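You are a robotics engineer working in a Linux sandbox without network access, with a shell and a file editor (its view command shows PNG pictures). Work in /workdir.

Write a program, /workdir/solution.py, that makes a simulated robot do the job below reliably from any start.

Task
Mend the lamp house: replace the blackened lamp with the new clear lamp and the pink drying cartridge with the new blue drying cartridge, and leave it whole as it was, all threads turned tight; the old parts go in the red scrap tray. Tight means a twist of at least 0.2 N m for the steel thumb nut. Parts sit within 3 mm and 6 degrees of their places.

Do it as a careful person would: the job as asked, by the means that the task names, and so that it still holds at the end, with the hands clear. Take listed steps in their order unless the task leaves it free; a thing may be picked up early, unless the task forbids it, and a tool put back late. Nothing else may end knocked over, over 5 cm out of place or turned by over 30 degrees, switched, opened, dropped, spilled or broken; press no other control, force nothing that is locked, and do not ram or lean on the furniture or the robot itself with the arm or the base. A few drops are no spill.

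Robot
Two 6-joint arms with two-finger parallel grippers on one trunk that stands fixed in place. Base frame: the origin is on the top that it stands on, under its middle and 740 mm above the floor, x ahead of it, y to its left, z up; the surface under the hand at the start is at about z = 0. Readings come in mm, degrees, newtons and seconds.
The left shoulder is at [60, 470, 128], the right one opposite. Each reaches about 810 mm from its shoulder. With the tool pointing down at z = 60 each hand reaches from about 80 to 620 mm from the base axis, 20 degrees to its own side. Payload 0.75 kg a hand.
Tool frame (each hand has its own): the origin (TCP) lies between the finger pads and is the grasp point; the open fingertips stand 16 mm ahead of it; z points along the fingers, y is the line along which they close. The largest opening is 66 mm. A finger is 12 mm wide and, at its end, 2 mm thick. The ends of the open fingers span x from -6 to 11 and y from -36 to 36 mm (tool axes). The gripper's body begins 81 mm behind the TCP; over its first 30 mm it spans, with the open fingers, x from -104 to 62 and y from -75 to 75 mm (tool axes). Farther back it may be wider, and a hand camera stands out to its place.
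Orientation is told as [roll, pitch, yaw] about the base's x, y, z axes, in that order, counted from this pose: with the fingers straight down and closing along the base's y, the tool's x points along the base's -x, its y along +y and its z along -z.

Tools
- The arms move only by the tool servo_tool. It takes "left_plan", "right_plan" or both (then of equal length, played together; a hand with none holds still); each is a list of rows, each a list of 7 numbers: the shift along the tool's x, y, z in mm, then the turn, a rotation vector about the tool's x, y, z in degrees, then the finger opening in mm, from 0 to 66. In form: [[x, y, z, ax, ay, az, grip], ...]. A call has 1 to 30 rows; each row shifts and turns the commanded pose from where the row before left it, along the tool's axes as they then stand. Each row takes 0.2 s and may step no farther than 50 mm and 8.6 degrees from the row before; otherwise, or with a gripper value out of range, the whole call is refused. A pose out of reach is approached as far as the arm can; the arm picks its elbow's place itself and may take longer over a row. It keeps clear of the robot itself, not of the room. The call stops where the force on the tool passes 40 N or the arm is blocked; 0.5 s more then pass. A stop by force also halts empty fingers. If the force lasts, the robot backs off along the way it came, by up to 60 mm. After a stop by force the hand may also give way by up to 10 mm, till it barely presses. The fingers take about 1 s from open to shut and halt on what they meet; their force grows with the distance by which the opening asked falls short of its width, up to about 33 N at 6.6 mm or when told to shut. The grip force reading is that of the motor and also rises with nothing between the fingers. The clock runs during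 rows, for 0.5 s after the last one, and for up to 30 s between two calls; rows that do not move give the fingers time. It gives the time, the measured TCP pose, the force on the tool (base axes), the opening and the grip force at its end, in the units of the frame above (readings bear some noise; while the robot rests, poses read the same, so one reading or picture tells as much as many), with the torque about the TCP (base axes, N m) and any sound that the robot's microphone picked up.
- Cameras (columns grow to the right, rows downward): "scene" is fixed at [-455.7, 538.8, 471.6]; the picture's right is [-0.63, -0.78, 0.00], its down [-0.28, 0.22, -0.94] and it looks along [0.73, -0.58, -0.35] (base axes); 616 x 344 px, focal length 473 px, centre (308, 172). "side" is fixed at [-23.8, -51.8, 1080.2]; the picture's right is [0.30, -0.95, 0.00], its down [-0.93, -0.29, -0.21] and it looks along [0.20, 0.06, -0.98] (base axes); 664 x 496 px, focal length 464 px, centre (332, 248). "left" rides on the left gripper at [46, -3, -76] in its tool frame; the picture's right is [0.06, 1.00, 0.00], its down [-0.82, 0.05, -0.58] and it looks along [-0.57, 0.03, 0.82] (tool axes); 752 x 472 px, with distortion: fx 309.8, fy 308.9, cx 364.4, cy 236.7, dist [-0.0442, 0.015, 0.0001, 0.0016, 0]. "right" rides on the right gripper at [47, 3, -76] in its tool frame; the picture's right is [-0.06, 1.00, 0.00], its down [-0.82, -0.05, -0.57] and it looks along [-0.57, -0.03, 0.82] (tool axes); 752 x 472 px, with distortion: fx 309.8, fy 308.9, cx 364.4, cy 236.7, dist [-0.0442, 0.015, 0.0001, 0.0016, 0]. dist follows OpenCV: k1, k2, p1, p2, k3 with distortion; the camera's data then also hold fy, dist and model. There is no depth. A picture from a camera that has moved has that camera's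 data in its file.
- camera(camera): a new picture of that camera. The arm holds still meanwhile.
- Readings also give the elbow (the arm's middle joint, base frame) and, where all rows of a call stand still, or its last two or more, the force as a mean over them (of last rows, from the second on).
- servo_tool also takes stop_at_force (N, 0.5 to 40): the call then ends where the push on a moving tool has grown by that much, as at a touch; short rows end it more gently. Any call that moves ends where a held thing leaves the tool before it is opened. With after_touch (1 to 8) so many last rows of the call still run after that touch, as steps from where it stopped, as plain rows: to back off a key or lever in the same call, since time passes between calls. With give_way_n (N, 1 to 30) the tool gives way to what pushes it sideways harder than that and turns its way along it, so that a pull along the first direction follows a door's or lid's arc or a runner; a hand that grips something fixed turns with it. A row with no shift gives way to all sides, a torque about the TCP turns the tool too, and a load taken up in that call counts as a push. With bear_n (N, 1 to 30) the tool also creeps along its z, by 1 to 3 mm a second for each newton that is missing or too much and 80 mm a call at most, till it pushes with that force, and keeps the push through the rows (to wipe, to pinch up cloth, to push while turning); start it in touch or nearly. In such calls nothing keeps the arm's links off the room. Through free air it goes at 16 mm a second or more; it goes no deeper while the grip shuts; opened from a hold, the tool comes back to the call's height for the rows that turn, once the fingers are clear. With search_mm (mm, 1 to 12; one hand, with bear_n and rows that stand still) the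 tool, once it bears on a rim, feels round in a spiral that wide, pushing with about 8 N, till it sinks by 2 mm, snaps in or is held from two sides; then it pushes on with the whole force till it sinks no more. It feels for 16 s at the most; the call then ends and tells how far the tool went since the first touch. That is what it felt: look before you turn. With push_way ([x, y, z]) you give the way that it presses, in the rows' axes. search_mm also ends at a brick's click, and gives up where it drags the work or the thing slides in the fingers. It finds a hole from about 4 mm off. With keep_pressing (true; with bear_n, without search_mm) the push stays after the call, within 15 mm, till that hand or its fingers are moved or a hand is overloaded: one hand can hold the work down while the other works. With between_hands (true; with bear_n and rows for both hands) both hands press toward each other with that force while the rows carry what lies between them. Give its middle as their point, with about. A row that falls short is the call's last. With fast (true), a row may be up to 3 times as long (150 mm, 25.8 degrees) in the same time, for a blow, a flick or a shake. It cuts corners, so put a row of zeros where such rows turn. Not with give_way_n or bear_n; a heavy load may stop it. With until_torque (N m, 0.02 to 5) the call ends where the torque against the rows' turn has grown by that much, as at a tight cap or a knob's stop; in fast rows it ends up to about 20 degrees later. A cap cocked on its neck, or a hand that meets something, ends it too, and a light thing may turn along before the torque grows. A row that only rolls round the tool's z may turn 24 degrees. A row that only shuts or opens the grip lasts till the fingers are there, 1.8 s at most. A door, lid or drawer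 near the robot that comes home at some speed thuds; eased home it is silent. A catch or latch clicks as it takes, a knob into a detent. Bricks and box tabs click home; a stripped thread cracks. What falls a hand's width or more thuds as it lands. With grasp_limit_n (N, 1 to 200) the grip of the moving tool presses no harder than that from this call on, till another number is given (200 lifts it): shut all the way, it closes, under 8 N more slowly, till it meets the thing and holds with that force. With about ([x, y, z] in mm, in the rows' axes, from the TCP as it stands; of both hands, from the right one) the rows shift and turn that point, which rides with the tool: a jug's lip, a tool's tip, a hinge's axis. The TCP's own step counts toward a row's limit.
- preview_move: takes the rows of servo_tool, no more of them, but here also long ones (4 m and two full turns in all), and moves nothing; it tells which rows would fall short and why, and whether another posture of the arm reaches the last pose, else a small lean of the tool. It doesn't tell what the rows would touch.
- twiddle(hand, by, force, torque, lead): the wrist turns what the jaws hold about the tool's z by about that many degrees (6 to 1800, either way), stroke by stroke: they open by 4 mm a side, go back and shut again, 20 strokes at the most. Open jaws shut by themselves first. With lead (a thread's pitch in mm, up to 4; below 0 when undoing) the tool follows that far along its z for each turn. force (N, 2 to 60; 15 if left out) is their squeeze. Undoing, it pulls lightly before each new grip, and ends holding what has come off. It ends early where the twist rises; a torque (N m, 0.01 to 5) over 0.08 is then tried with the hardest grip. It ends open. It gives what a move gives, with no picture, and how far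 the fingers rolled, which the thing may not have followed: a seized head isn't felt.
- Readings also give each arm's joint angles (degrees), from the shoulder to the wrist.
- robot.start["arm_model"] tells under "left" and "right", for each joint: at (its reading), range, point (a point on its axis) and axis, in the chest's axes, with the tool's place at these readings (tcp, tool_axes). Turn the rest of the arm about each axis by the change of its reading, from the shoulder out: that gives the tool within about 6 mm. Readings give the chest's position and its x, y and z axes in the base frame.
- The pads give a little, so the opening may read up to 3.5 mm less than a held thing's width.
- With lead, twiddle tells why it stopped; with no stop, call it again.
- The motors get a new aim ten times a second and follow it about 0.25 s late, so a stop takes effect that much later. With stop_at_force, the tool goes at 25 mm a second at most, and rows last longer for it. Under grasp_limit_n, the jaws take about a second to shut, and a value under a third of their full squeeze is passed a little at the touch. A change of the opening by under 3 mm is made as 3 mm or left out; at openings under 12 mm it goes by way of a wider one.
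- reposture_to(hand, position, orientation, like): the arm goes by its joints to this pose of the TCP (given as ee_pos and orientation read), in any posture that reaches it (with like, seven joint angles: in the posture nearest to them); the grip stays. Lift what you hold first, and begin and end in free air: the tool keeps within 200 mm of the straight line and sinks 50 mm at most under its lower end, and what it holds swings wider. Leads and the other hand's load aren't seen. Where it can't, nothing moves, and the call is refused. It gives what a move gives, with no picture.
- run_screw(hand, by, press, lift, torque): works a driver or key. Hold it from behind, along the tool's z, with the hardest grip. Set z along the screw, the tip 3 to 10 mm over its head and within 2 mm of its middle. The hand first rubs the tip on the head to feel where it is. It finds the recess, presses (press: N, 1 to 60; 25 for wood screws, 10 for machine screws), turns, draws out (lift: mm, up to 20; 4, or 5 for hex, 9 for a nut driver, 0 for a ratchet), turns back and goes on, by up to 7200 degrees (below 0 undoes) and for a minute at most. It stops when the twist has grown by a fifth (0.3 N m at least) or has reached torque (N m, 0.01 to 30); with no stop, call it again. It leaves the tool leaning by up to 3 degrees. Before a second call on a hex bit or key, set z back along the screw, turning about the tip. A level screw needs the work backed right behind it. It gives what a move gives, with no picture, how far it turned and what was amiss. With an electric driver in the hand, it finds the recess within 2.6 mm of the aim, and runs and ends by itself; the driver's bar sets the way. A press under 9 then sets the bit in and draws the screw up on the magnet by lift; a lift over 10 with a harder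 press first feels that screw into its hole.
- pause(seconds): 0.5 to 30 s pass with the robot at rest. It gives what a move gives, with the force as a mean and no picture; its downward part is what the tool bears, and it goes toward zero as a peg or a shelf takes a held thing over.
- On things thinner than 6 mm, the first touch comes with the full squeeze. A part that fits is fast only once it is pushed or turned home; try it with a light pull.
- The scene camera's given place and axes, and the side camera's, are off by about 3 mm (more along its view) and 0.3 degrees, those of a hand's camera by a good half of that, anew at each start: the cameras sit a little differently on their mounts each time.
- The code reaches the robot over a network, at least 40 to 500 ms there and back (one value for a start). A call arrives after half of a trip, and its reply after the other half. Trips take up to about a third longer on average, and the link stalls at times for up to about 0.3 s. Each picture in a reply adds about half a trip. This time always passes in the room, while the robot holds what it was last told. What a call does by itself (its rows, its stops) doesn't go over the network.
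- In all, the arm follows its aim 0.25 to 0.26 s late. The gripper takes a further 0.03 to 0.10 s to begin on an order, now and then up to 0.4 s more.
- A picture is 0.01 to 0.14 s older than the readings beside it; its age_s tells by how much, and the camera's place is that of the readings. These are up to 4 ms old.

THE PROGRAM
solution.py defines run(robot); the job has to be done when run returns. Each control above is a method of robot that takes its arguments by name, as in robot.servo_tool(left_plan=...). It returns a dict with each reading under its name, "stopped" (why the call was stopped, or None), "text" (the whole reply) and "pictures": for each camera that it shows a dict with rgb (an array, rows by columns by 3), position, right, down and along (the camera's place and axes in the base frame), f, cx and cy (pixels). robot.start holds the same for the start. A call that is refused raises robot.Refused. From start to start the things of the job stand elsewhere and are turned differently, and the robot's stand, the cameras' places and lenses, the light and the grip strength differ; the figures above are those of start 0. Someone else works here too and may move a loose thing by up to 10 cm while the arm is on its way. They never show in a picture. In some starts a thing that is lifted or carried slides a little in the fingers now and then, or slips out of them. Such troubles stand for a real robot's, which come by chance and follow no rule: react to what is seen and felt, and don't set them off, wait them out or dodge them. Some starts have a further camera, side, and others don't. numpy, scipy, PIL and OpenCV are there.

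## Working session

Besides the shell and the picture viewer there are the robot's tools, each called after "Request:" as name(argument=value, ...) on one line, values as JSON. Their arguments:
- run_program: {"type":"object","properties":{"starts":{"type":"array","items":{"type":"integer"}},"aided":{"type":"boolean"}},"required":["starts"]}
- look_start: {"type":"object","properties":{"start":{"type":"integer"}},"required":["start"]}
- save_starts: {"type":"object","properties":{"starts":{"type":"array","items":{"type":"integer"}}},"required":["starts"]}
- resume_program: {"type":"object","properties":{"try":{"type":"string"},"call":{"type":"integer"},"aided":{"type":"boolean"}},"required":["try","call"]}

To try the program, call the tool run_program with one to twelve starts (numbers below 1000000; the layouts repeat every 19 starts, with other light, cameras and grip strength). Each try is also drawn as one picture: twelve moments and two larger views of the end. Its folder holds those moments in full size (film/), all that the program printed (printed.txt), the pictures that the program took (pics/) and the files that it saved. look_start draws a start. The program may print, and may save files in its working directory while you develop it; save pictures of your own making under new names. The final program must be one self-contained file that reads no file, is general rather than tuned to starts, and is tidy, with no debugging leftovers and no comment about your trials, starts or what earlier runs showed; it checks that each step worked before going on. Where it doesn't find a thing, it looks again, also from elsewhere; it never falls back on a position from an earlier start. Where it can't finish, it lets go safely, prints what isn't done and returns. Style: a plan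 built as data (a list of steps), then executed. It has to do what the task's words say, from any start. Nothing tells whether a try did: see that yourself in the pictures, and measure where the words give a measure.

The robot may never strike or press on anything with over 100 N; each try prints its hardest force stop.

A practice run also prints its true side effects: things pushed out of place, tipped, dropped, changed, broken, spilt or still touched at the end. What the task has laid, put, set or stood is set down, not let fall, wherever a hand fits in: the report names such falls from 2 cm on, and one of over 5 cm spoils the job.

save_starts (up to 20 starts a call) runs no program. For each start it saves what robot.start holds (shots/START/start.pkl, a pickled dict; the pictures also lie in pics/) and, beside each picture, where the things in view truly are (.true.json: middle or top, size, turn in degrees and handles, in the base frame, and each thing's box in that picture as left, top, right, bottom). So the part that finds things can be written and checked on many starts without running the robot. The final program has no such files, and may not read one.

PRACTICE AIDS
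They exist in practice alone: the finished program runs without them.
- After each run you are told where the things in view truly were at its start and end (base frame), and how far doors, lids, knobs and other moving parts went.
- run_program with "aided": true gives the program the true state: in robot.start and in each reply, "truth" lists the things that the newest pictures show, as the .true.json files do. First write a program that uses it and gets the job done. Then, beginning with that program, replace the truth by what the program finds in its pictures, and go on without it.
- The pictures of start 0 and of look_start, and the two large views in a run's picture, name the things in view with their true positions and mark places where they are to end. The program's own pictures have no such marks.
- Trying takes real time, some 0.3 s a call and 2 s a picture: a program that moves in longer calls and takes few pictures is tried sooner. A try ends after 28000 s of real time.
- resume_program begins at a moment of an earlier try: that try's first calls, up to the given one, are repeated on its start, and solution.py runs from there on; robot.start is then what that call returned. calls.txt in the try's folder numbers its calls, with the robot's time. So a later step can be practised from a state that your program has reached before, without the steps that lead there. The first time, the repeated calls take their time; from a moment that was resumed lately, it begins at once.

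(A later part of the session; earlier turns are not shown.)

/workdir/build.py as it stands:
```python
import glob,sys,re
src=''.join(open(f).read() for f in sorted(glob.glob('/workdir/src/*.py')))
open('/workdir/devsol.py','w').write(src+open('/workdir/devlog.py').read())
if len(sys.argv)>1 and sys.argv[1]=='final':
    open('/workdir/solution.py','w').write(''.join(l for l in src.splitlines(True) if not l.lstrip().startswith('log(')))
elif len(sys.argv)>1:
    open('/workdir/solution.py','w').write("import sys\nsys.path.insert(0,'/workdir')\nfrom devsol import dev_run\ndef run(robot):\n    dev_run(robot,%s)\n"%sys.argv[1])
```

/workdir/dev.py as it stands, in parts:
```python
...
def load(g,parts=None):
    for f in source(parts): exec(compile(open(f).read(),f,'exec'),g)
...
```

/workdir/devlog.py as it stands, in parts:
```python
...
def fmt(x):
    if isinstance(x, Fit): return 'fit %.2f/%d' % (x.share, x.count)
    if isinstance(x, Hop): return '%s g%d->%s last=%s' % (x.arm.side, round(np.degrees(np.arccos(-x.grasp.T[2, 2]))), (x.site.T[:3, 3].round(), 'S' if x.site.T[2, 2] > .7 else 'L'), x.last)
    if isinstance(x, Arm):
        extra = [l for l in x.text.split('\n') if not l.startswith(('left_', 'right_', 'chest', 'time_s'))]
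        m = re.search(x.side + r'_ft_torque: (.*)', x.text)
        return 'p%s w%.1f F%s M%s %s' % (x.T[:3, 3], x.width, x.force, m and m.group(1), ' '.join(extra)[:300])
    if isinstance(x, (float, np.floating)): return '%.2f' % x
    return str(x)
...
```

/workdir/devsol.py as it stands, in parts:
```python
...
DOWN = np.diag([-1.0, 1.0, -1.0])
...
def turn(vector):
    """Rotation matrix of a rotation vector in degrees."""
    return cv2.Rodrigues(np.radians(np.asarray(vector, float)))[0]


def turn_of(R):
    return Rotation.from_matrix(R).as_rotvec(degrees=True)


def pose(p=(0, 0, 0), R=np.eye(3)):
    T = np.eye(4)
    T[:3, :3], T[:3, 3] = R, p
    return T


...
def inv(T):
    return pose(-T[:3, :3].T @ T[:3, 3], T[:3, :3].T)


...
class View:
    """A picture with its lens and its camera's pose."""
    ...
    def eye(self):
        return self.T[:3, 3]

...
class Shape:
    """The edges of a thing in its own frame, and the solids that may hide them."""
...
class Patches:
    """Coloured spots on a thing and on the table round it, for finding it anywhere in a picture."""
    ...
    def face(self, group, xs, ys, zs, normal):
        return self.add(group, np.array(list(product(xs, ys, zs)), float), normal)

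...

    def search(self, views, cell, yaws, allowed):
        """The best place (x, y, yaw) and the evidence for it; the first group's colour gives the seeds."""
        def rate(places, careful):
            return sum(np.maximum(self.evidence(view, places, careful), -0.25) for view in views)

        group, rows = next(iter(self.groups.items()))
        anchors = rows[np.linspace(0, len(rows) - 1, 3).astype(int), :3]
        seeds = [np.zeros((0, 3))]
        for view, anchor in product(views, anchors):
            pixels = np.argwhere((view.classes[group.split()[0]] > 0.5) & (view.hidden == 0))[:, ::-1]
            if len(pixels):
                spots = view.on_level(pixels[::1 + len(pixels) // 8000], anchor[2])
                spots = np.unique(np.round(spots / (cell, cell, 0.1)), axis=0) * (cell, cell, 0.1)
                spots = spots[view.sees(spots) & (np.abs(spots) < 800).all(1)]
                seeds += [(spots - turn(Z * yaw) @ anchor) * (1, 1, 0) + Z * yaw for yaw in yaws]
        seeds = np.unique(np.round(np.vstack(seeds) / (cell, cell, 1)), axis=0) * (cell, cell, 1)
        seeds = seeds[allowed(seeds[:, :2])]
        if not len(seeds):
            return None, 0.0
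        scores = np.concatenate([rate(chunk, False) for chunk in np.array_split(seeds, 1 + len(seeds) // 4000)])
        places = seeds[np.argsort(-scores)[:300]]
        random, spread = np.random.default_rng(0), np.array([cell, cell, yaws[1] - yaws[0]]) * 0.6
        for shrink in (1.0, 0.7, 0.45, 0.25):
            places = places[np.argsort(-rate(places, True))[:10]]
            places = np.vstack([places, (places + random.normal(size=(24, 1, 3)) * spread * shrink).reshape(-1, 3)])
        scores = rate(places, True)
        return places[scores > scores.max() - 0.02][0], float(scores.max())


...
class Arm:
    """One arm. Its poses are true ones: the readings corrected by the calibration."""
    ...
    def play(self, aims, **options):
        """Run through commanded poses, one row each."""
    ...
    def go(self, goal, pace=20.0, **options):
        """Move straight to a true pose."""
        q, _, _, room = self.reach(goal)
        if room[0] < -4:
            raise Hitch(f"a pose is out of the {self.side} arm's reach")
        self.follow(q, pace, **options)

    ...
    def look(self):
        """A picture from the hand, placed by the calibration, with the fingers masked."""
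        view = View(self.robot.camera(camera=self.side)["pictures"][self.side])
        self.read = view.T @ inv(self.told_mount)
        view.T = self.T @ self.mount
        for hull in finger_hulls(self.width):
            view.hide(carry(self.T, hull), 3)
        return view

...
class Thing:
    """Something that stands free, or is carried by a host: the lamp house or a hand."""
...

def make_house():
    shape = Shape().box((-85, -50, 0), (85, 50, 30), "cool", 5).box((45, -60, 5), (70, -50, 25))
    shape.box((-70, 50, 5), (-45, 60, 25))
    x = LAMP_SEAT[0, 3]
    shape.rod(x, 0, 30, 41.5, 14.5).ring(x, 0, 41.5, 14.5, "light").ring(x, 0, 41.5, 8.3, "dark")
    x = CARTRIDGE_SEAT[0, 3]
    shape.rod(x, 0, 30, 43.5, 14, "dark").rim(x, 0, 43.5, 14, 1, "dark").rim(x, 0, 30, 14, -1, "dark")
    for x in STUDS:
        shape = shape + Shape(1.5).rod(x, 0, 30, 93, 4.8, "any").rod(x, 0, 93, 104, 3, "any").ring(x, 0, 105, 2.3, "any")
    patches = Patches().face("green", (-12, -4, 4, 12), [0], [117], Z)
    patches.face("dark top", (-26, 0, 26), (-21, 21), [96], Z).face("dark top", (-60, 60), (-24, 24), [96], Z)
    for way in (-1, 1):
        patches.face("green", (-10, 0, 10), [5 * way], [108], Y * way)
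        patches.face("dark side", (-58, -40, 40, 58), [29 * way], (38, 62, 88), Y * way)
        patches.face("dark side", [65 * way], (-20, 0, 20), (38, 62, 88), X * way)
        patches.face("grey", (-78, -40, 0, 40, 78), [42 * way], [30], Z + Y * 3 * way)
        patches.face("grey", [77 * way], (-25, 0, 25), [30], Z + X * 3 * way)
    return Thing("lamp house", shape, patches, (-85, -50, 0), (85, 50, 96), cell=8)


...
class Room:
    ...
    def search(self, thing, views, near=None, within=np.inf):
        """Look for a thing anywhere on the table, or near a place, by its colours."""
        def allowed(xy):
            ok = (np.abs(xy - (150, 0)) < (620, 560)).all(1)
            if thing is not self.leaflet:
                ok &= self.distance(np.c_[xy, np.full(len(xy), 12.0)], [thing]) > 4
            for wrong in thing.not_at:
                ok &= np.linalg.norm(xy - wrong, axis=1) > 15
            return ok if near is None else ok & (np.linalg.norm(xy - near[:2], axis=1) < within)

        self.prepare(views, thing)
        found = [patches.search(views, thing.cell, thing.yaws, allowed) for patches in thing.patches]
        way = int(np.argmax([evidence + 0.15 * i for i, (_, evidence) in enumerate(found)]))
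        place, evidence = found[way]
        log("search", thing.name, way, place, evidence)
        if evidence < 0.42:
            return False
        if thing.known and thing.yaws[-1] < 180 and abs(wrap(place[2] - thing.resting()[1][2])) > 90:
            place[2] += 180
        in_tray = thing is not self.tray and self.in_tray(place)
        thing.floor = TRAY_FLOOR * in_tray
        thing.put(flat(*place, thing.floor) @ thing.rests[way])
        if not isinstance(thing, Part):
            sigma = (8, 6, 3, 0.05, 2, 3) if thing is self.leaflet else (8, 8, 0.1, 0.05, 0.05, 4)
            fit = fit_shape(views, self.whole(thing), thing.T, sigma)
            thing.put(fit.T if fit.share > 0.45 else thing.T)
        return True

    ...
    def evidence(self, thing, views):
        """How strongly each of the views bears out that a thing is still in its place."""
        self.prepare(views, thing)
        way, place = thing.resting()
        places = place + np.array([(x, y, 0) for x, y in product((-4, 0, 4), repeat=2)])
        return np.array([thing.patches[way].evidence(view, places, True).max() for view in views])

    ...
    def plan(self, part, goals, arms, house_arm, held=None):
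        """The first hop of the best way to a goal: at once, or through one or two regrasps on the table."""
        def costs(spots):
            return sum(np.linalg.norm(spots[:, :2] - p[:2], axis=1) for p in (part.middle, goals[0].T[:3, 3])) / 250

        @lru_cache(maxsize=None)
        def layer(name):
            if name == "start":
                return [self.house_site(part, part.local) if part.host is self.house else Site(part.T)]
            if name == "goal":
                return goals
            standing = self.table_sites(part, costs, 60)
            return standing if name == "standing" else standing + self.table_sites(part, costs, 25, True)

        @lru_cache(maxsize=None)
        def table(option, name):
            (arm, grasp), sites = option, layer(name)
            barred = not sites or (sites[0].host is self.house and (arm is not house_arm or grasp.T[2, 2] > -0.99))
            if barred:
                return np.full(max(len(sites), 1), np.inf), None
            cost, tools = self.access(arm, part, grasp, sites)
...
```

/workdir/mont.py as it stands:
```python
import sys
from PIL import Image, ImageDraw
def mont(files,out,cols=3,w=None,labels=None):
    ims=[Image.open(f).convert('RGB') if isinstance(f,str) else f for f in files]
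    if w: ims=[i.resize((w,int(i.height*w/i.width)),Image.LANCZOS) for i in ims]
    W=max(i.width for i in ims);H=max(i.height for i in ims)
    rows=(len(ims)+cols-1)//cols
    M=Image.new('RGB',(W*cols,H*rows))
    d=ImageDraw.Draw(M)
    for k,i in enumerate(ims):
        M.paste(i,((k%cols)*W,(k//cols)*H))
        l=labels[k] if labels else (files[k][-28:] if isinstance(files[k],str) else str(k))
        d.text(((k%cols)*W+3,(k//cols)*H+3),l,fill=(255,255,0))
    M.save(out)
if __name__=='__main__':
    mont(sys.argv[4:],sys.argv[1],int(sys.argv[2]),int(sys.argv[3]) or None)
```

```bash
cd /workdir && grep -v "^\S* miss" runs/020_start3/log.txt | cut -c1-210 | awk 'NR<=52 || NR>=108' | head -120
```

```text
[0|] STEP 0 raise the hands cpu 0 wall 0
[6|008] STEP 1 find the things cpu 0 wall 7
[8|010] search leaflet 0 [408.4  69.5 270.6] 1.45
[8|010] search tray 0 [  28.4 -245.2   89.7] 1.61
[8|010] search lamp house 0 [176.9  76.4 117.1] 1.61
[8|010] search holder 0 [ 181.8 -240.2   92.2] 1.16
[8|010] search blue cartridge 1 [ 256.2 -112.6  343. ] 1.59
[8|010] search clear lamp 1 [174.7 -79.4 111.4] 0.71
[8|010] STEP 2 calibrate the left arm cpu 9 wall 18
[10|013] sight left lamp house fit 0.92/514 [ 1.  -1.4 -1.1] [-0.1 -0.3  0.4] @[180.6  75.1  -1.2]
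[10|013] errors [-0.1 -0.2  0.  -0.1 -0.2  0.3 -0.   0. ] [ 0. -0. -0.  0.  0.  0. -0. -0.]
[12|015] sight left holder fit 0.70/226 [2.9 1.2 0.6] [ 0.4 -0.4  0. ] @[ 179.7 -238.8    0.6]
[12|015] errors [-0.1  0.1 -0.3 -0.1 -0.2 -0.  -0.  -0. ] [-0.  0. -0. -0.  0. -0. -0.  0.]
[14|018] sight left lamp house fit 0.67/382 [-0.8  1.8  0.5] [ 0.5 -0.  -0.2] @[178.9  70.2   0.5]
[14|018] errors [ 0.   0.2 -0.1 -0.2 -0.3  0.7 -0.1 -0.1] [-0.  0.  0. -0.  0.  0. -0. -0.]
[16|020] sight left lamp house fit 0.79/408 [ 1.3 -0.8 -1.3] [-0.1  0.2  0. ] @[180.4  72.6  -1.3]
[16|020] errors [ 0.   0.2 -0.2 -0.1 -0.2  0.6 -0.1 -0.2] [-0. -0. -0. -0. -0. -0.  0. -0.]
[18|023] sight left holder fit 0.68/218 [-1.6  0.4  0.5] [-0.  -0.3 -0. ] @[ 180.8 -242.5    0.5]
[18|023] errors [ 0.   0.2 -0.2 -0.1 -0.3  0.6 -0.1 -0.2] [-0.  0. -0. -0. -0.  0.  0.  0.]
[18|023] STEP 3 calibrate the right arm cpu 11 wall 40
[22|029] sight right holder fit 0.68/201 [17.1 14.4  0.9] [ 2.3 -1.9  0.4] @[ 166.8 -224.8    0.9]
[22|029] errors [ 0.   0.2 -0.1 -0.1 -0.3  0.6 -0.1 -0.2] [-0.9 -0.6  0.4 -2.9  0.9  0.3 -0.   0. ]
[24|031] sight right tray fit 0.94/116 [ 3.3  0.4 -2.5] [-0.9 -0.9 -0.8] @[  31.9 -237.5   -2.5]
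[24|031] errors [-0.1  0.2 -0.1 -0.1 -0.3  0.6 -0.1 -0.2] [-0.7  0.1 -0.2 -2.9  1.8  0.6 -0.  -0. ]
[26|034] sight right holder fit 0.65/182 [-0.9  3.1  2.6] [ 1.4  0.6 -0.2] @[ 176.6 -242.9    2.6]
[26|034] errors [-0.3  0.5 -0.3 -0.1 -0.2  0.6 -0.2 -0.2] [-0.2 -0.2  0.1 -2.9  1.7  1.3 -0.   0.1]
[28|036] sight right holder fit 0.64/191 [0.5 0.5 2.3] [ 1.8  0.6 -0.2] @[ 176.6 -242.8    2.3]
[28|036] errors [-0.4  0.3 -0.2 -0.1 -0.3  0.7 -0.1 -0.2] [ 0.  -0.5  0.2 -2.9  1.6  1.7  0.2  0.1]
[30|039] sight right holder fit 0.70/180 [ 0.5 -1.4  0.6] [-0.7  0.3 -0.3] @[ 177.4 -242.4    0.6]
[30|039] errors [-0.5  0.2 -0.2 -0.1 -0.3  0.7 -0.1 -0.2] [ 0.3 -0.5  0.3 -2.9  1.6  2.   0.   0.2]
[30|039] STEP 4 bring the lamp house within reach cpu 13 wall 61
[30|039] STEP 5 take off a thumb nut cpu 13 wall 61
[32|041] plan thumb nut left g0->(array([ 90., 210.,   0.]), 'S') last=True 1.90
[36|047] refit lamp house fit 0.74/430 [ 2.1  0.2 -0.4] [ 0.1 -0.1 -0.1] @[176.4  72.2  -0.4]
[40|052] refit lamp house fit 0.72/415 [ 0.3 -0.1 -0.4] [ 0.  -0.2 -0. ] @[176.4  72.5  -0.4]
[44|056] refit lamp house fit 0.71/376 [-0.5 -0.  -0.5] [ 0.  -0.1  0. ] @[176.6  72.1  -0.5]
[46|059] refit lamp house fit 0.71/376 [ 0.4  0.1 -0.4] [ 0.  -0.1  0. ] @[176.4  72.4  -0.4]
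[48|061] refit lamp house fit 0.70/371 [-0.3  0.1 -0.4] [ 0.1 -0.1  0. ] @[176.4  72.1  -0.4]
[49|061] grip thumb nut 24.70
[50|061] stroke -329.28 0.81 p[198.6  29.7 120.6] w24.3 F[0.1 1.  1.3] M[-0.09, -0.28, -0.1] left joints allow a turn about the tool's z of: [340.0, -10.0]
[54|069] refit lamp house fit 0.71/373 [ 0.2 -0.1 -0.6] [ 0.  -0.1 -0. ] @[176.5  72.3  -0.6]
[55|069] grip thumb nut 24.30
[56|069] stroke -329.64 1.20 p[198.2  31.5 120.4] w24.3 F[ 1.9 -2.6 -0.1] M[-0.07, 0.05, -0.12] left joints allow a turn about the tool's z of: [340.0, -10.0]
[60|077] refit lamp house fit 0.71/372 [ 0.1  0.2 -0.4] [ 0.1 -0.1 -0.2] @[176.2  72.3  -0.4]
[62|079] refit lamp house fit 0.71/368 [ 0.  -0.  -0.4] [ 0.  -0.1  0. ] @[176.2  72.4  -0.4]
[64|081] refit lamp house fit 0.72/374 [-0.1 -0.  -0.2] [ 0.  -0.1  0. ] @[176.3  72.3  -0.2]
[65|081] grip thumb nut 24.80
[66|081] stroke -329.61 0.90 p[198.4  29.8 121.2] w24.8 F[ 0.9 -1.7 -0.2] M[0.07, -0.06, -0.1] left joints allow a turn about the tool's z of: [340.0, -10.0]
[70|088] refit lamp house fit 0.72/379 [ 0.1 -0.  -0.3] [ 0.  -0.2 -0. ] @[176.3  72.4  -0.3]
[72|091] refit lamp house fit 0.73/383 [-0.   0.  -0.2] [ 0.  -0.2  0. ] @[176.3  72.3  -0.2]
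[76|095] refit lamp house fit 0.70/367 [-0.2 -0.1 -0.4] [ 0.  -0.1 -0. ] @[176.4  72.3  -0.4]
[77|095] grip thumb nut 24.80
[210|244] refit thumb nut fit 0.67/103 [-1.9 -0.3 -1. ] [-0. -0.  0.] @[179.2 241.3  -1. ]
[210|244] STEP 7 take off the hood cpu 26 wall 373
[212|246] plan hood left g0->(array([  0., 150.,   0.]), 'S') last=True 2.65
[214|248] refit lamp house fit 0.92/245 [-0.9 -2.  -0.9] [-0.3 -0.1 -0. ] @[177.9  72.8  -0.9]
[216|250] refit lamp house fit 0.96/229 [-0.2 -0.1 -0.6] [-0.3 -0.1 -0. ] @[178.   72.6  -0.6]
[218|252] refit lamp house fit 0.84/155 [ 0.3 -0.2 -0.1] [-0.5 -0.1  0.1] @[178.1  73.   -0.1]
[219|252] grip hood 9.40
[220|252] pulled p[178.   72.6 138.1] w9.4 F[-0.1 -1.4 -5.4] M[-0.1, 0.02, 0.1] left joints allow a turn about the tool's z of: [180.0, -160.0]
[222|256] in hand hood fit 0.92/94 [-1.4 -0.   0.5] [ 0.1  0.1 -0.2] @[176.8  75.4 112.8]
[224|258] in hand hood fit 0.86/87 [ 0.  -0.1  0. ] [-0.1  0.1 -0. ] @[  1.8 148.6  43.8]
[227|258] set down hood -0.36 p[ -0.2 147.3  86. ] w9.4 F[0.4 1.2 5.5] M[0.41, -0.06, -0.06] left joints allow a turn about the tool's z of: [180.0, -160.0]
[230|265] refit hood fit 0.89/133 [ 0.2 -0.2 -0.4] [-0.3 -0.1  0.1] @[ -0.1 148.7  -0.4]
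[230|265] STEP 8 tell the lamp from the cartridge cpu 27 wall 404
[232|267] inspect fit 0.57/250 fit 0.77/314 [np.float64(0.0), np.float64(1.0)]
[232|267] STEP 9 put the blackened lamp in the tray cpu 28 wall 408
[234|269] moved lamp house [-0.2  0. ]
[234|269] search lamp house 0 [318.  119.7 115.5] 0.71
[234|269] plan blackened lamp left g0->(array([150.,  30.,   0.]), 'S') last=False 11.19
[236|271] refit lamp house fit 0.07/25 [-11.9  -8.2   0. ] [ 0.1 -0.3  2.1] @[305.5 127.    0. ]
[236|271] search lamp house 0 None 0.00
[238|273] plan blackened lamp left g0->(array([150.,  30.,   0.]), 'S') last=False 11.19
[240|275] refit lamp house fit 0.06/22 [-11.9  -7.7  -0.2] [ 0.1 -0.3  2.3] @[306.  127.1  -0.2]
[240|275] search lamp house 0 None 0.00
[242|277] plan blackened lamp left g0->(array([150.,  30.,   0.]), 'S') last=False 11.19
[244|279] refit lamp house fit 0.05/11 [ 1.8 11.5 -0.1] [-0.3  0.  -0.9] @[329.2 123.   -0.1]
[244|279] search lamp house 0 None 0.00
[246|281] plan blackened lamp left g0->(array([150.,  30.,   0.]), 'S') last=False 11.19
[248|283] refit lamp house fit 0.05/11 [ 2.2 11.4 -0.2] [-0.2  0.1  0.7] @[329.3 122.7  -0.2]
[248|283] search lamp house 0 None 0.00
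[250|285] plan blackened lamp left g0->(array([150.,  30.,   0.]), 'S') last=False 11.19
[252|287] refit lamp house fit 0.18/37 [-0.5 18.1  0.4] [-0.7 -0.  -1.6] @[334.2 127.9   0.4]
[252|287] search lamp house 0 None 0.00
[254|289] plan blackened lamp left g0->(array([150.,  30.,   0.]), 'S') last=False 11.19
[256|291] refit lamp house fit 0.05/11 [ 2.4 10.2 -0. ] [-0.2  0.1 -0.1] @[328.3 122.   -0. ]
[256|291] search lamp house 0 None 0.00
```

```bash
cd /workdir && sed -i "s/'chest', 'time_s'))/'chest', 'time_s', 'left joints', 'right joints'))/" devlog.py && grep -E "miss|stroke|set down|in hand" runs/020_start3/log.txt | cut -c1-110 | sed 's/left joints.*//' | paste -sd' ' | sed 's/\(\[[0-9]*|[0-9]*\] stroke\)/\n\1/g' | sed 's/\[[0-9]*|[0-9]*\] miss//g' | cut -c1-260; sed -n 45,62p runs/020_start3/calls.txt | cut -c1-150
```

```text
 [ 1.6 -0.5  0.6]  [ 1.7 -0.6  0.1]  [ 1.7 -0.5 -0.6] 
[50|061] stroke -329.28 0.81 p[198.6  29.7 120.6] w24.3 F[0.1 1.  1.3] M[-0.09, -0.28, -0.1]   [0.7 0.3 0.5] 
[56|069] stroke -329.64 1.20 p[198.2  31.5 120.4] w24.3 F[ 1.9 -2.6 -0.1] M[-0.07, 0.05, -0.12]   [ 1.6 -0.1  0.5]  [ 1.7 -0.2  0.5]  [1.4 0.5 0.5] 
[66|081] stroke -329.61 0.90 p[198.4  29.8 121.2] w24.8 F[ 0.9 -1.7 -0.2] M[0.07, -0.06, -0.1]   [ 1.3 -0.2  0.3]  [ 1.3 -0.2  0.2]  [ 2.1 -0.9  0.4] 
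[78|095] stroke -329.56 1.30 p[198.3  31.7 122.7] w24.8 F[ 1.5  0.7 -4.5] M[-0.09, -0.1, -0.11]   [ 1.6  0.6 -0.7]  [1.7 0.4 0.6]  [1.7 0.5 0.6] 
[88|107] stroke -330.19 1.10 p[198.2  30.2 123.1] w24.7 F[ 0.2  3.1 -6.8] M[-0.2, -0.1, -0.08]   [ 1.9  0.2 -1. ]  [ 1.7  0.5 -0.8]  [ 1.7  0.5 -0.6] 
[103|124] stroke -329.21 0.79 p[198.2  30.2 125. ] w24.7 F[ 1.1 -1.4 -5.7] M[-0.13, -0.13, -0.09]   [ 1.6  0.6 -0.6]  [ 1.  -0.5 -0.5] 
[114|137] stroke -329.43 7.99 p[198.5  31.7 132.9] w24.8 F[ 0.   1.3 -4.4] M[-0.07, -0.06, -0.08]  [116|141] in hand thumb nut fit 0.73/81 [ 1.6  0.1 -1.9] [-0.  -2.1 -0. ] @[197.1  31.7 145.2] [119|145] in hand thumb nut fit 0.71/77 [ 0.7 -0.1 -0.5] [ 0.1 -1.
[140|165] stroke -329.54 0.89 p[157.9 117.5 120.6] w24.3 F[0.6 2.9 0.2] M[-0.07, -0.05, -0.11]   [ 2.  -0.2  0.4]  [ 2.  -0.8 -0.2]  [ 1.6 -0.1 -0.5] 
[153|179] stroke -329.68 1.10 p[157.9 117.5 121.6] w24.3 F[ 0.4  2.1 -0.1] M[-0.08, -0.3, -0.16]   [ 0.9  0.2 -0.6] 
[159|186] stroke -329.44 1.10 p[157.6 116.9 122.4] w24.3 F[ 2.4 -4.1 -0.2] M[-0.07, -0.21, -0.13]   [ 2.  -0.2 -0.9]  [ 1.8 -0.1 -0.9]  [ 1.5 -0.5 -0.9] 
[169|197] stroke -329.77 0.89 p[158.  117.7 123.8] w24.3 F[-0.4  3.1  2.2] M[-0.16, -0.01, -0.09]   [ 0.9 -0.1 -0.4] 
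[175|204] stroke -329.68 0.89 p[157.4 118.4 124.1] w24.3 F[ 1.8  0.8 -4. ] M[-0.12, -0.11, -0.08]   [0.1 1.1 0.9] 
[187|217] stroke -329.58 1.09 p[157.2 117.4 124. ] w24.3 F[ 0.3 -0.2 -6.5] M[-0.18, -0.19, -0.13]   [ 1.5 -0.2 -0.5]  [ 1.4  0.3 -0.7]  [ 1.3  0.5 -0.8] 
[199|230] stroke -329.90 5.69 p[157.  119.6 131.3] w24.3 F[ 0.2  0.1 -4.3] M[-0.08, -0.04, -0.05]  [201|234] in hand thumb nut fit 0.56/59 [ 0.7  0.1 -0.7] [ 0.  -0.3 -0. ] @[155.4 118.9 147.2] [204|238] in hand thumb nut fit 0.61/67 [ 2.  -0.1 -2.1] [ 0.1 -2.
45 101.4 s servo_tool
46 101.5 s camera
47 103.0 s servo_tool
48 103.1 s camera
49 105.1 s servo_tool
50 108.9 s servo_tool
51 110.5 s servo_tool
52 114.4 s servo_tool
53 115.6 s servo_tool
54 115.7 s camera
55 118.1 s servo_tool
56 121.9 s servo_tool
57 123.5 s servo_tool
58 127.6 s servo_tool
59 128.8 s servo_tool
60 128.9 s camera
61 130.4 s servo_tool
62 130.6 s camera
```

```bash
cd /workdir && python3 - <<'E'
from devsol import *
import json
np.set_printoptions(precision=2)
for s in (3,4,5,22):
    st=pickle.load(open(f'shots/{s}/start.pkl','rb'))
    class R: start=st
    a=Arm(R,'left'); print(a.told_mount[:3,3],turn_of(a.told_mount[:3,:3]))
print({k:v for k,v in st['pictures']['left'].items() if k!='rgb'})
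print({k:v for k,v in json.load(open('runs/020_start3/pics/059_left.json')).items()})
E
ls runs/020_start3
```

```text
[ 47.12  -3.16 -76.19] [-28.06 -26.4   83.63]
[ 47.16  -2.46 -76.2 ] [-28.04 -26.51  83.61]
[ 45.85  -1.97 -76.2 ] [-28.17 -26.54  83.59]
[ 47.32  -2.26 -76.27] [-28.09 -26.39  83.6 ]
{'position': array([264.6, 164.6, 345.3]), 'right': array([-0.06,  1.  ,  0.02]), 'down': array([0.82, 0.04, 0.57]), 'along': array([ 0.56,  0.05, -0.82]), 'f': 309.8, 'cx': 364.4, 'cy': 236.7, 'fy': 308.9, 'dist': array([-0.04,  0.01,  0.  ,  0.  ,  0.  ]), 'model': 'radial', 'age_s': 0.03}
{'position': [226.0, -4.7, 193.7], 'right': [-0.8062, -0.5916, -0.0038], 'down': [-0.4821, 0.6534, 0.5836], 'along': [-0.3429, 0.4723, -0.812], 'f': 309.8, 'cx': 364.4, 'cy': 236.7, 'fy': 308.9, 'dist': [-0.0442, 0.015, 0.0001, 0.0016, 0], 'model': 'radial', 'age_s': 0.086}
calls.txt
film
film.png
log.txt
pics
printed.txt
solution.py
state_0_step0.pkl
state_124_step6.pkl
state_18_step3.pkl
state_210_step7.pkl
state_230_step8.pkl
state_232_step9.pkl
state_256_end.pkl
state_30_step4.pkl
state_30_step5.pkl
state_6_step1.pkl
state_8_step2.pkl
```

```bash
cd /workdir && cat > solution.py <<'E'
import sys
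sys.path.insert(0,'/workdir')
from devsol import *
def run(robot):
    np.set_printoptions(precision=2)
    a=Arm(robot,'left'); print(a.told_mount[:3,3])
    for p,yaw in (((250,300,300),0),((250,300,300),90),((250,300,300),91),((300,250,290),-90),((300,250,290),-120)):
        a.go(pose(p,turn(Z*yaw)@DOWN),30); r=a.read
        v=View(robot.camera(camera='left')['pictures']['left']); m=inv(r)@v.T
        a.play([a.aim]*2); m2=inv(a.read)@v.T
        print(m[:3,3],turn_of(m[:3,:3]),m2[:3,3],(inv(r)@a.read)[:3,3])
E
```

```text
(no output)
```

Request:
run_program(starts=[3])

```text
start 3: the program ran to its end; ended at 21 s after 15 calls; force stops 0; side effects: none; picture: runs/021_start3/film.png
truly, at the start (base frame, mm): lamp house base middle [175.0, 71.0, 52.0], turned -64.0 degrees; lamp hood middle [180.0, 73.0, 75.0], turned -64.0 degrees; blue drying cartridge middle [257.0, -110.0, 10.0], turned 161.0 degrees; clear lamp middle [175.0, -81.0, 14.0], turned 24.0 degrees; steel thumb nut middle [159.0, 117.0, 104.0], turned -64.0 degrees; steel thumb nut middle [201.0, 30.0, 104.0], turned -64.0 degrees; lamp scrap top [30.0, -240.0, 4.0], turned -90.0 degrees; leaflet middle [404.0, 73.0, 133.0], turned -89.0 degrees; spares holder middle [180.0, -240.0, 10.0], turned -90.0 degrees; red scrap tray middle [30.0, -240.0, 15.0], turned -90.0 degrees
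truly, at the end (base frame, mm): lamp house base middle [175.0, 71.0, 52.0], turned -64.0 degrees; lamp hood middle [180.0, 73.0, 75.0], turned -64.0 degrees; blue drying cartridge middle [257.0, -110.0, 10.0], turned 161.0 degrees; clear lamp middle [175.0, -81.0, 14.0], turned 24.0 degrees; steel thumb nut middle [159.0, 117.0, 104.0], turned -64.0 degrees; steel thumb nut middle [201.0, 30.0, 104.0], turned -64.0 degrees; lamp scrap top [30.0, -240.0, 4.0], turned -90.0 degrees; leaflet middle [404.0, 73.0, 133.0], turned -89.0 degrees; spares holder middle [180.0, -240.0, 10.0], turned -90.0 degrees; red scrap tray middle [30.0, -240.0, 15.0], turned -90.0 degrees
[ 47.12  -3.16 -76.19]
[ 46.93  -3.   -76.45] [-28.02 -26.43  83.53] [ 46.92  -3.1  -76.54] [0.  0.1 0.1]
[ 46.73  -1.97 -76.17] [-28.15 -26.37  83.61] [ 46.63  -1.87 -76.07] [ 0.1 -0.1 -0.1]
[ 46.89  -2.39 -76.21] [-28.2  -26.43  83.65] [ 46.99  -2.49 -76.31] [-0.1  0.1  0.1]
[ 46.07  -3.52 -76.22] [-28.07 -26.47  83.55] [ 46.17  -3.62 -76.12] [-0.1  0.1 -0.1]
[ 46.22  -3.19 -76.19] [-28.02 -26.5   83.55] [ 46.18  -3.05 -76.19] [ 0.04 -0.14 -0.  ]
```

```bash
cd /workdir && cat > solution.py <<'E'
import sys
sys.path.insert(0,'/workdir')
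from devsol import *
def run(robot):
    np.set_printoptions(precision=2)
    a=Arm(robot,'left'); D=[]
    for p,yaw in (((250,300,300),0),((250,300,300),90),((250,300,300),91),((250,300,300),92),((250,300,300),92),((300,250,290),-90),((300,250,290),-170),((301,250,290),-170),((302,250,290),-170),((330,400,290),-90),((200,200,290),-90),((250,300,300),0),((250,300,300),90),((250,300,300),0)):
        a.go(pose(p,turn(Z*yaw)@DOWN),30); r=a.read
        v=View(robot.camera(camera='left')['pictures']['left']); D.append((r,v.eye))
    A=np.vstack([np.c_[r[:3,:3],np.eye(3)] for r,e in D]); b=np.concatenate([e-r[:3,3] for r,e in D])
    x=np.linalg.lstsq(A,b,rcond=1e-3)[0]; print(x); print((b-A@x).reshape(-1,3).T)
E
```

```text
(no output)
```

Request:
run_program(starts=[5])

```text
start 5: the program ran to its end; ended at 47 s after 28 calls; force stops 0; side effects: none; picture: runs/022_start5/film.png
truly, at the start (base frame, mm): lamp house base middle [167.0, 101.0, 52.0], turned -129.0 degrees; lamp hood middle [170.0, 98.0, 75.0], turned -129.0 degrees; blue drying cartridge middle [127.0, -155.0, 10.0], turned 87.0 degrees; clear lamp middle [276.0, -67.0, 14.0], turned 124.0 degrees; steel thumb nut middle [201.0, 135.0, 104.0], turned -129.0 degrees; steel thumb nut middle [141.0, 60.0, 104.0], turned -129.0 degrees; lamp scrap top [30.0, -240.0, 4.0], turned -90.0 degrees; leaflet middle [431.0, -30.0, 133.0], turned -87.0 degrees; spares holder middle [180.0, -240.0, 10.0], turned -90.0 degrees; red scrap tray middle [30.0, -240.0, 15.0], turned -90.0 degrees
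truly, at the end (base frame, mm): lamp house base middle [167.0, 101.0, 52.0], turned -129.0 degrees; lamp hood middle [170.0, 98.0, 75.0], turned -129.0 degrees; blue drying cartridge middle [127.0, -155.0, 10.0], turned 87.0 degrees; clear lamp middle [276.0, -67.0, 14.0], turned 124.0 degrees; steel thumb nut middle [201.0, 135.0, 104.0], turned -129.0 degrees; steel thumb nut middle [141.0, 60.0, 104.0], turned -129.0 degrees; lamp scrap top [30.0, -240.0, 4.0], turned -90.0 degrees; leaflet middle [431.0, -30.0, 133.0], turned -87.0 degrees; spares holder middle [180.0, -240.0, 10.0], turned -90.0 degrees; red scrap tray middle [30.0, -240.0, 15.0], turned -90.0 degrees
[ 46.44  -2.77 -73.97   0.49   0.89   2.29]
[[-0.3  -0.04  0.17 -0.14 -0.17  0.08 -0.08  0.12  0.12  0.14 -0.03  0.09  0.12 -0.08]
 [ 0.07  0.14 -0.17 -0.16  0.07 -0.12 -0.13  0.27  0.17 -0.23 -0.06  0.01  0.19 -0.06]
 [-0.01 -0.26 -0.08  0.01  0.07 -0.11  0.35  0.26  0.16  0.23 -0.22 -0.13 -0.12 -0.14]]
```

```bash
cd /workdir && python3 - <<'E'
def sub(p,a,b,n=1):
    s=open(p).read(); assert a in s,(p,a); open(p,'w').write(s.replace(a,b) if n==0 else s.replace(a,b,n))
open('ed.py','w').write('''def sub(p,a,b,n=1):
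    p='/workdir/src/'+[f for f in __import__('os').listdir('/workdir/src') if f.startswith(p)][0]
    s=open(p).read(); assert a in s,(p,a); open(p,'w').write(s.replace(a,b) if n==0 else s.replace(a,b,n))
def cut(p,a,b,new):
    p='/workdir/src/'+[f for f in __import__('os').listdir('/workdir/src') if f.startswith(p)][0]
    s=open(p).read(); i=s.index(a); j=s.index(b,i) if b else len(s); open(p,'w').write(s[:i]+new+s[j:])
''')
from ed import *
sub('c','        self.read = view.T @ inv(self.told_mount)\n','')
sub('d','def make_house():','@lru_cache(maxsize=None)\ndef bare_house():\n    """How the lamp house looks without its hood."""\n    patches = Patches().face("grey", (-78, -39, 0, 39, 78), (-43, -25, 25, 43), [30], Z)\n    return Thing("lamp house", Shape(), patches, (-85, -50, 0), (85, 50, 30)).patches\n\n\ndef make_house():')
sub('e','''    def search(self''','''    def patches(self, thing):
        return bare_house() if thing is self.house and self.hood.host is not thing else thing.patches

    def search(self''')
sub('e','for patches in thing.patches]','for patches in self.patches(thing)]')
sub('e','thing.patches[way].evidence','self.patches(thing)[way].evidence')
sub('e','[thing]) > 4','[thing]) > thing.high[1] * 0.8 - 6')
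sub('b','''            places = places[np.argsort(-rate(places, True))[:10]]
            places = np.vstack([places, (places + random.normal(size=(24, 1, 3)) * spread * shrink).reshape(-1, 3)])
''','''            places = places[np.argsort(-rate(places, True))[:10]]
            places = np.vstack([places, (places + random.normal(size=(24, 1, 3)) * spread * shrink).reshape(-1, 3)])
            places = places[allowed(places[:, :2])]
''')
E
python3 build.py "stop=13,state='/workdir/runs/020_start3/state_232_step9.pkl'"
```

```text
(no output)
```

Request:
resume_program(try="runs/020_start3", call=232, aided=true)

```text
start 3: the program ran to its end; ended at 455 s after 33 calls; force stops 0; side effects: none; picture: runs/023_start3/film.png
truly, at the start (base frame, mm): lamp house base middle [175.0, 71.0, 52.0], turned -64.0 degrees; lamp hood middle [180.0, 73.0, 75.0], turned -64.0 degrees; blue drying cartridge middle [257.0, -110.0, 10.0], turned 161.0 degrees; clear lamp middle [175.0, -81.0, 14.0], turned 24.0 degrees; steel thumb nut middle [159.0, 117.0, 104.0], turned -64.0 degrees; steel thumb nut middle [201.0, 30.0, 104.0], turned -64.0 degrees; lamp scrap top [30.0, -240.0, 4.0], turned -90.0 degrees; leaflet middle [404.0, 73.0, 133.0], turned -89.0 degrees; spares holder middle [180.0, -240.0, 10.0], turned -90.0 degrees; red scrap tray middle [30.0, -240.0, 15.0], turned -90.0 degrees
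truly, at the end (base frame, mm): lamp house base middle [174.0, 75.0, 52.0], turned -65.0 degrees; lamp hood middle [1.0, 150.0, 45.0], turned -90.0 degrees; blue drying cartridge middle [257.0, -110.0, 10.0], turned 161.0 degrees; clear lamp middle [175.0, -81.0, 14.0], turned 24.0 degrees; steel thumb nut middle [179.0, 244.0, 9.0], turned -75.0 degrees; steel thumb nut middle [91.0, 213.0, 9.0], turned -127.0 degrees; blackened lamp middle [45.0, -134.0, 14.0], turned -110.0 degrees; pink drying cartridge middle [187.0, 58.0, 54.0], turned -65.0 degrees; lamp scrap top [30.0, -240.0, 4.0], turned -90.0 degrees; red scrap tray middle [30.0, -240.0, 15.0], turned -90.0 degrees; spares holder middle [180.0, -240.0, 10.0], turned -90.0 degrees; leaflet middle [404.0, 73.0, 133.0], turned -89.0 degrees
put the blackened lamp in the tray: the blackened lamp is not where it was
put the blackened lamp in the tray: there is no way to carry the blackened lamp there
put the blackened lamp in the tray: there is no way to carry the blackened lamp there
put the blackened lamp in the tray: there is no way to carry the blackened lamp there
put the blackened lamp in the tray: there is no way to carry the blackened lamp there
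put the blackened lamp in the tray: there is no way to carry the blackened lamp there
FAILED 9 put the blackened lamp in the tray
calls 265 wall 52 cpu 12
```

```bash
cd /workdir && cut -c1-230 runs/023_start3/log.txt | head -36; P=runs/023_start3/pics; ls $P | grep png | tr '\n' ' '
```

```text
[232|] STEP 9 put the blackened lamp in the tray cpu 0 wall 0
[234|271] plan blackened lamp left g0->(array([ 90., -90.,   0.]), 'S') last=False 9.09
[236|273] refit lamp house fit 0.70/297 [-0.4  0.5 -1.1] [0.7 0.1 0.1] @[178.1  72.7  -1.1]
[239|276] refit lamp house fit 0.70/280 [-0.3  0.2 -0.3] [ 0.5 -0.2  0. ] @[178.2  73.   -0.3]
[241|278] refit lamp house fit 0.67/251 [-0.3 -0.3 -0.2] [ 0.5 -0.1 -0.1] @[177.8  73.2  -0.2]
[241|278] miss [0.3 0.3 0.4]
[242|278] grip blackened lamp 26.40
[243|278] ! heard: pop None
[243|278] pulled p[170.9  87.4 105.8] w26.3 F[-0.6  0.  -4.9] M[-0.09, -0.01, 0.06] heard: pop
[245|282] in hand blackened lamp fit 0.78/109 [ 1.1  0.1 -0.3] [-0.1  1.9  0. ] @[170.9  89.8 113.2]
[247|284] in hand blackened lamp fit 0.73/102 [-0.2 -0.1  0.1] [-0.1  0.1  0. ] @[ 94.6 -92.8  48. ]
[250|284] set down blackened lamp -1.20 p[ 88.9 -93.5  50.7] w26.3 F[ 0.7 -2.1  6.6] M[0.23, -0.03, -0.02] 
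[253|291] refit blackened lamp fit 0.00/0 [0. 0. 0.] [ 0.  0. -0.] @[ 88.7 -94.6   0. ]
[253|291] search blackened lamp 1 [  67.3 -143.   114.7] 0.44
[253|291] refit blackened lamp fit 0.31/42 [-0.2 -3.6 -0.4] [4.9 0.  0. ] @[  75.9 -170.3   13.9]
[255|293] search blackened lamp 1 [  45.2 -131.6  -10.4] 1.14
[257|295] plan blackened lamp None inf
[259|297] plan blackened lamp None inf
[261|299] plan blackened lamp None inf
[263|301] plan blackened lamp None inf
[265|303] plan blackened lamp None inf
269_left.png 270_scene.png 271_side.png 273_left.png 276_left.png 278_left.png 282_left.png 284_left.png 291_left.png 292_scene.png 293_side.png 294_scene.png 295_side.png 296_scene.png 297_side.png 298_scene.png 299_side.png 300_scene.png 301_side.png 302_scene.png 303_side.png 
```

```bash
cd /workdir && P=runs/023_start3; python3 mont.py v/a.png 3 560 $P/pics/282_left.png $P/pics/284_left.png $P/pics/291_left.png $P/pics/293_side.png $P/pics/292_scene.png; ls $P/film | tr '\n' ' '; sed -n 246,254p $P/calls.txt
```

```text
00_0s.png 01_36s.png 02_69s.png 03_95s.png 04_122s.png 05_157s.png 06_209s.png 07_273s.png 08_342s.png 09_414s.png 10_451s.png 11_455s.png 246 435.7 s servo_tool
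247 435.9 s camera
248 438.0 s servo_tool
249 439.3 s servo_tool
250 441.1 s servo_tool
251 443.3 s servo_tool
252 445.9 s servo_tool
253 446.0 s camera
254 447.2 s camera
```

View /workdir/v/a.png

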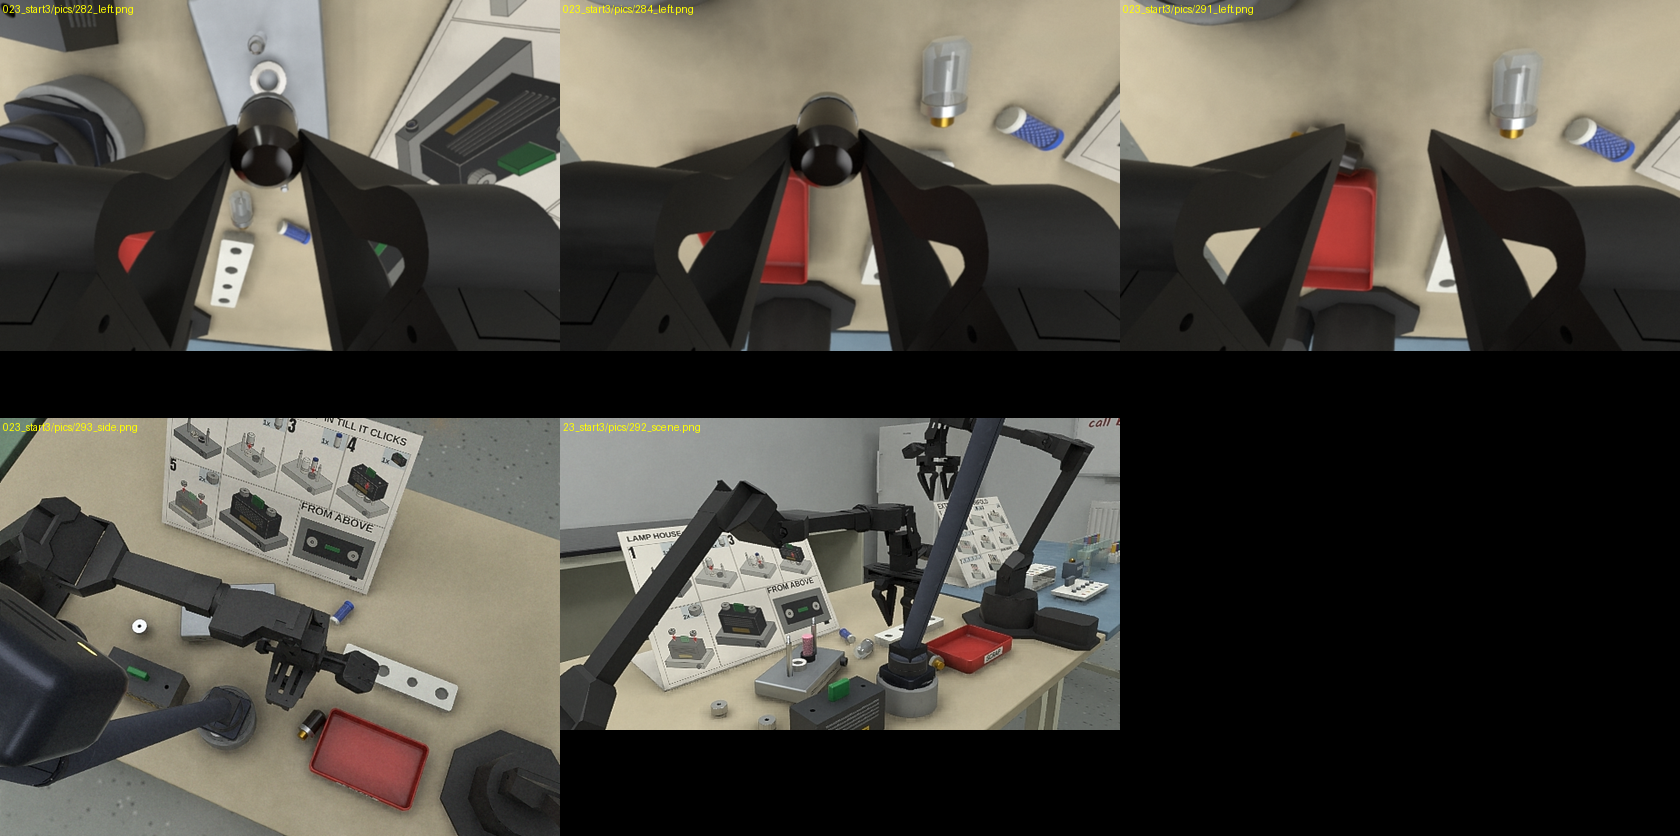

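```bash
cd /workdir && cat > solution.py <<'E'
def run(robot):
    def see(tag,r):
        t=[(x['centre'],x['tilt']) for x in robot.camera(camera='left')['truth'] if 'blackened' in x['name']]
        print(tag,r['left_ee_pos'],r['left_orientation'],r['left_gripper_width'],r['left_force'],t)
    see('0',robot.start)
    see('still',robot.servo_tool(left_plan=[[0]*7]*2))
    see('open',robot.servo_tool(left_plan=[[0]*6+[36.4]]*4))
    for k in range(3):
        see('up',robot.servo_tool(left_plan=[[0,0,-9,0,0,0,36.4]]))
E
```

```text
(no output)
```

Request:
resume_program(try="runs/023_start3", call=250, aided=true)

```text
start 3: the program ran to its end; ended at 448 s after 11 calls; force stops 0; side effects: none; picture: runs/024_start3/film.png
truly, at the start (base frame, mm): lamp house base middle [175.0, 71.0, 52.0], turned -64.0 degrees; lamp hood middle [180.0, 73.0, 75.0], turned -64.0 degrees; blue drying cartridge middle [257.0, -110.0, 10.0], turned 161.0 degrees; clear lamp middle [175.0, -81.0, 14.0], turned 24.0 degrees; steel thumb nut middle [159.0, 117.0, 104.0], turned -64.0 degrees; steel thumb nut middle [201.0, 30.0, 104.0], turned -64.0 degrees; lamp scrap top [30.0, -240.0, 4.0], turned -90.0 degrees; leaflet middle [404.0, 73.0, 133.0], turned -89.0 degrees; spares holder middle [180.0, -240.0, 10.0], turned -90.0 degrees; red scrap tray middle [30.0, -240.0, 15.0], turned -90.0 degrees
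truly, at the end (base frame, mm): lamp house base middle [174.0, 75.0, 52.0], turned -65.0 degrees; lamp hood middle [1.0, 150.0, 45.0], turned -90.0 degrees; blue drying cartridge middle [257.0, -110.0, 10.0], turned 161.0 degrees; clear lamp middle [175.0, -81.0, 14.0], turned 24.0 degrees; steel thumb nut middle [179.0, 244.0, 9.0], turned -75.0 degrees; steel thumb nut middle [91.0, 213.0, 9.0], turned -127.0 degrees; blackened lamp middle [67.0, 47.0, 14.0], turned 152.0 degrees; pink drying cartridge middle [187.0, 58.0, 54.0], turned -65.0 degrees; lamp scrap top [30.0, -240.0, 4.0], turned -90.0 degrees; red scrap tray middle [30.0, -240.0, 15.0], turned -90.0 degrees; spares holder middle [180.0, -240.0, 10.0], turned -90.0 degrees; leaflet middle [404.0, 73.0, 133.0], turned -89.0 degrees
0 [93.5, -91.0, 49.4] [-0.2, -3.0, -88.8] 26.3 [0.5, -2.8, 7.0] [([92.0, -93.0, 28.0], 4)]
still [93.5, -91.4, 49.3] [-0.2, -3.1, -88.8] 26.3 [-0.1, -1.2, 9.1] [([92.0, -93.0, 28.0], 4)]
open [93.5, -91.5, 49.4] [-0.2, -3.1, -88.8] 36.3 [0.2, -1.0, 1.1] [([57.0, 51.0, 18.0], 84)]
up [93.5, -89.8, 49.4] [-0.2, -2.6, -88.8] 36.3 [-0.1, -2.3, 2.3] [([65.0, 48.0, 16.0], 91)]
up [93.1, -85.7, 49.2] [-0.3, -1.5, -88.8] 36.3 [0.3, 4.8, -2.0] [([67.0, 47.0, 14.0], 92)]
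up [93.0, -84.6, 53.9] [-0.3, -1.0, -88.8] 36.3 [0.6, 0.2, -3.8] [([67.0, 47.0, 14.0], 92)]
```

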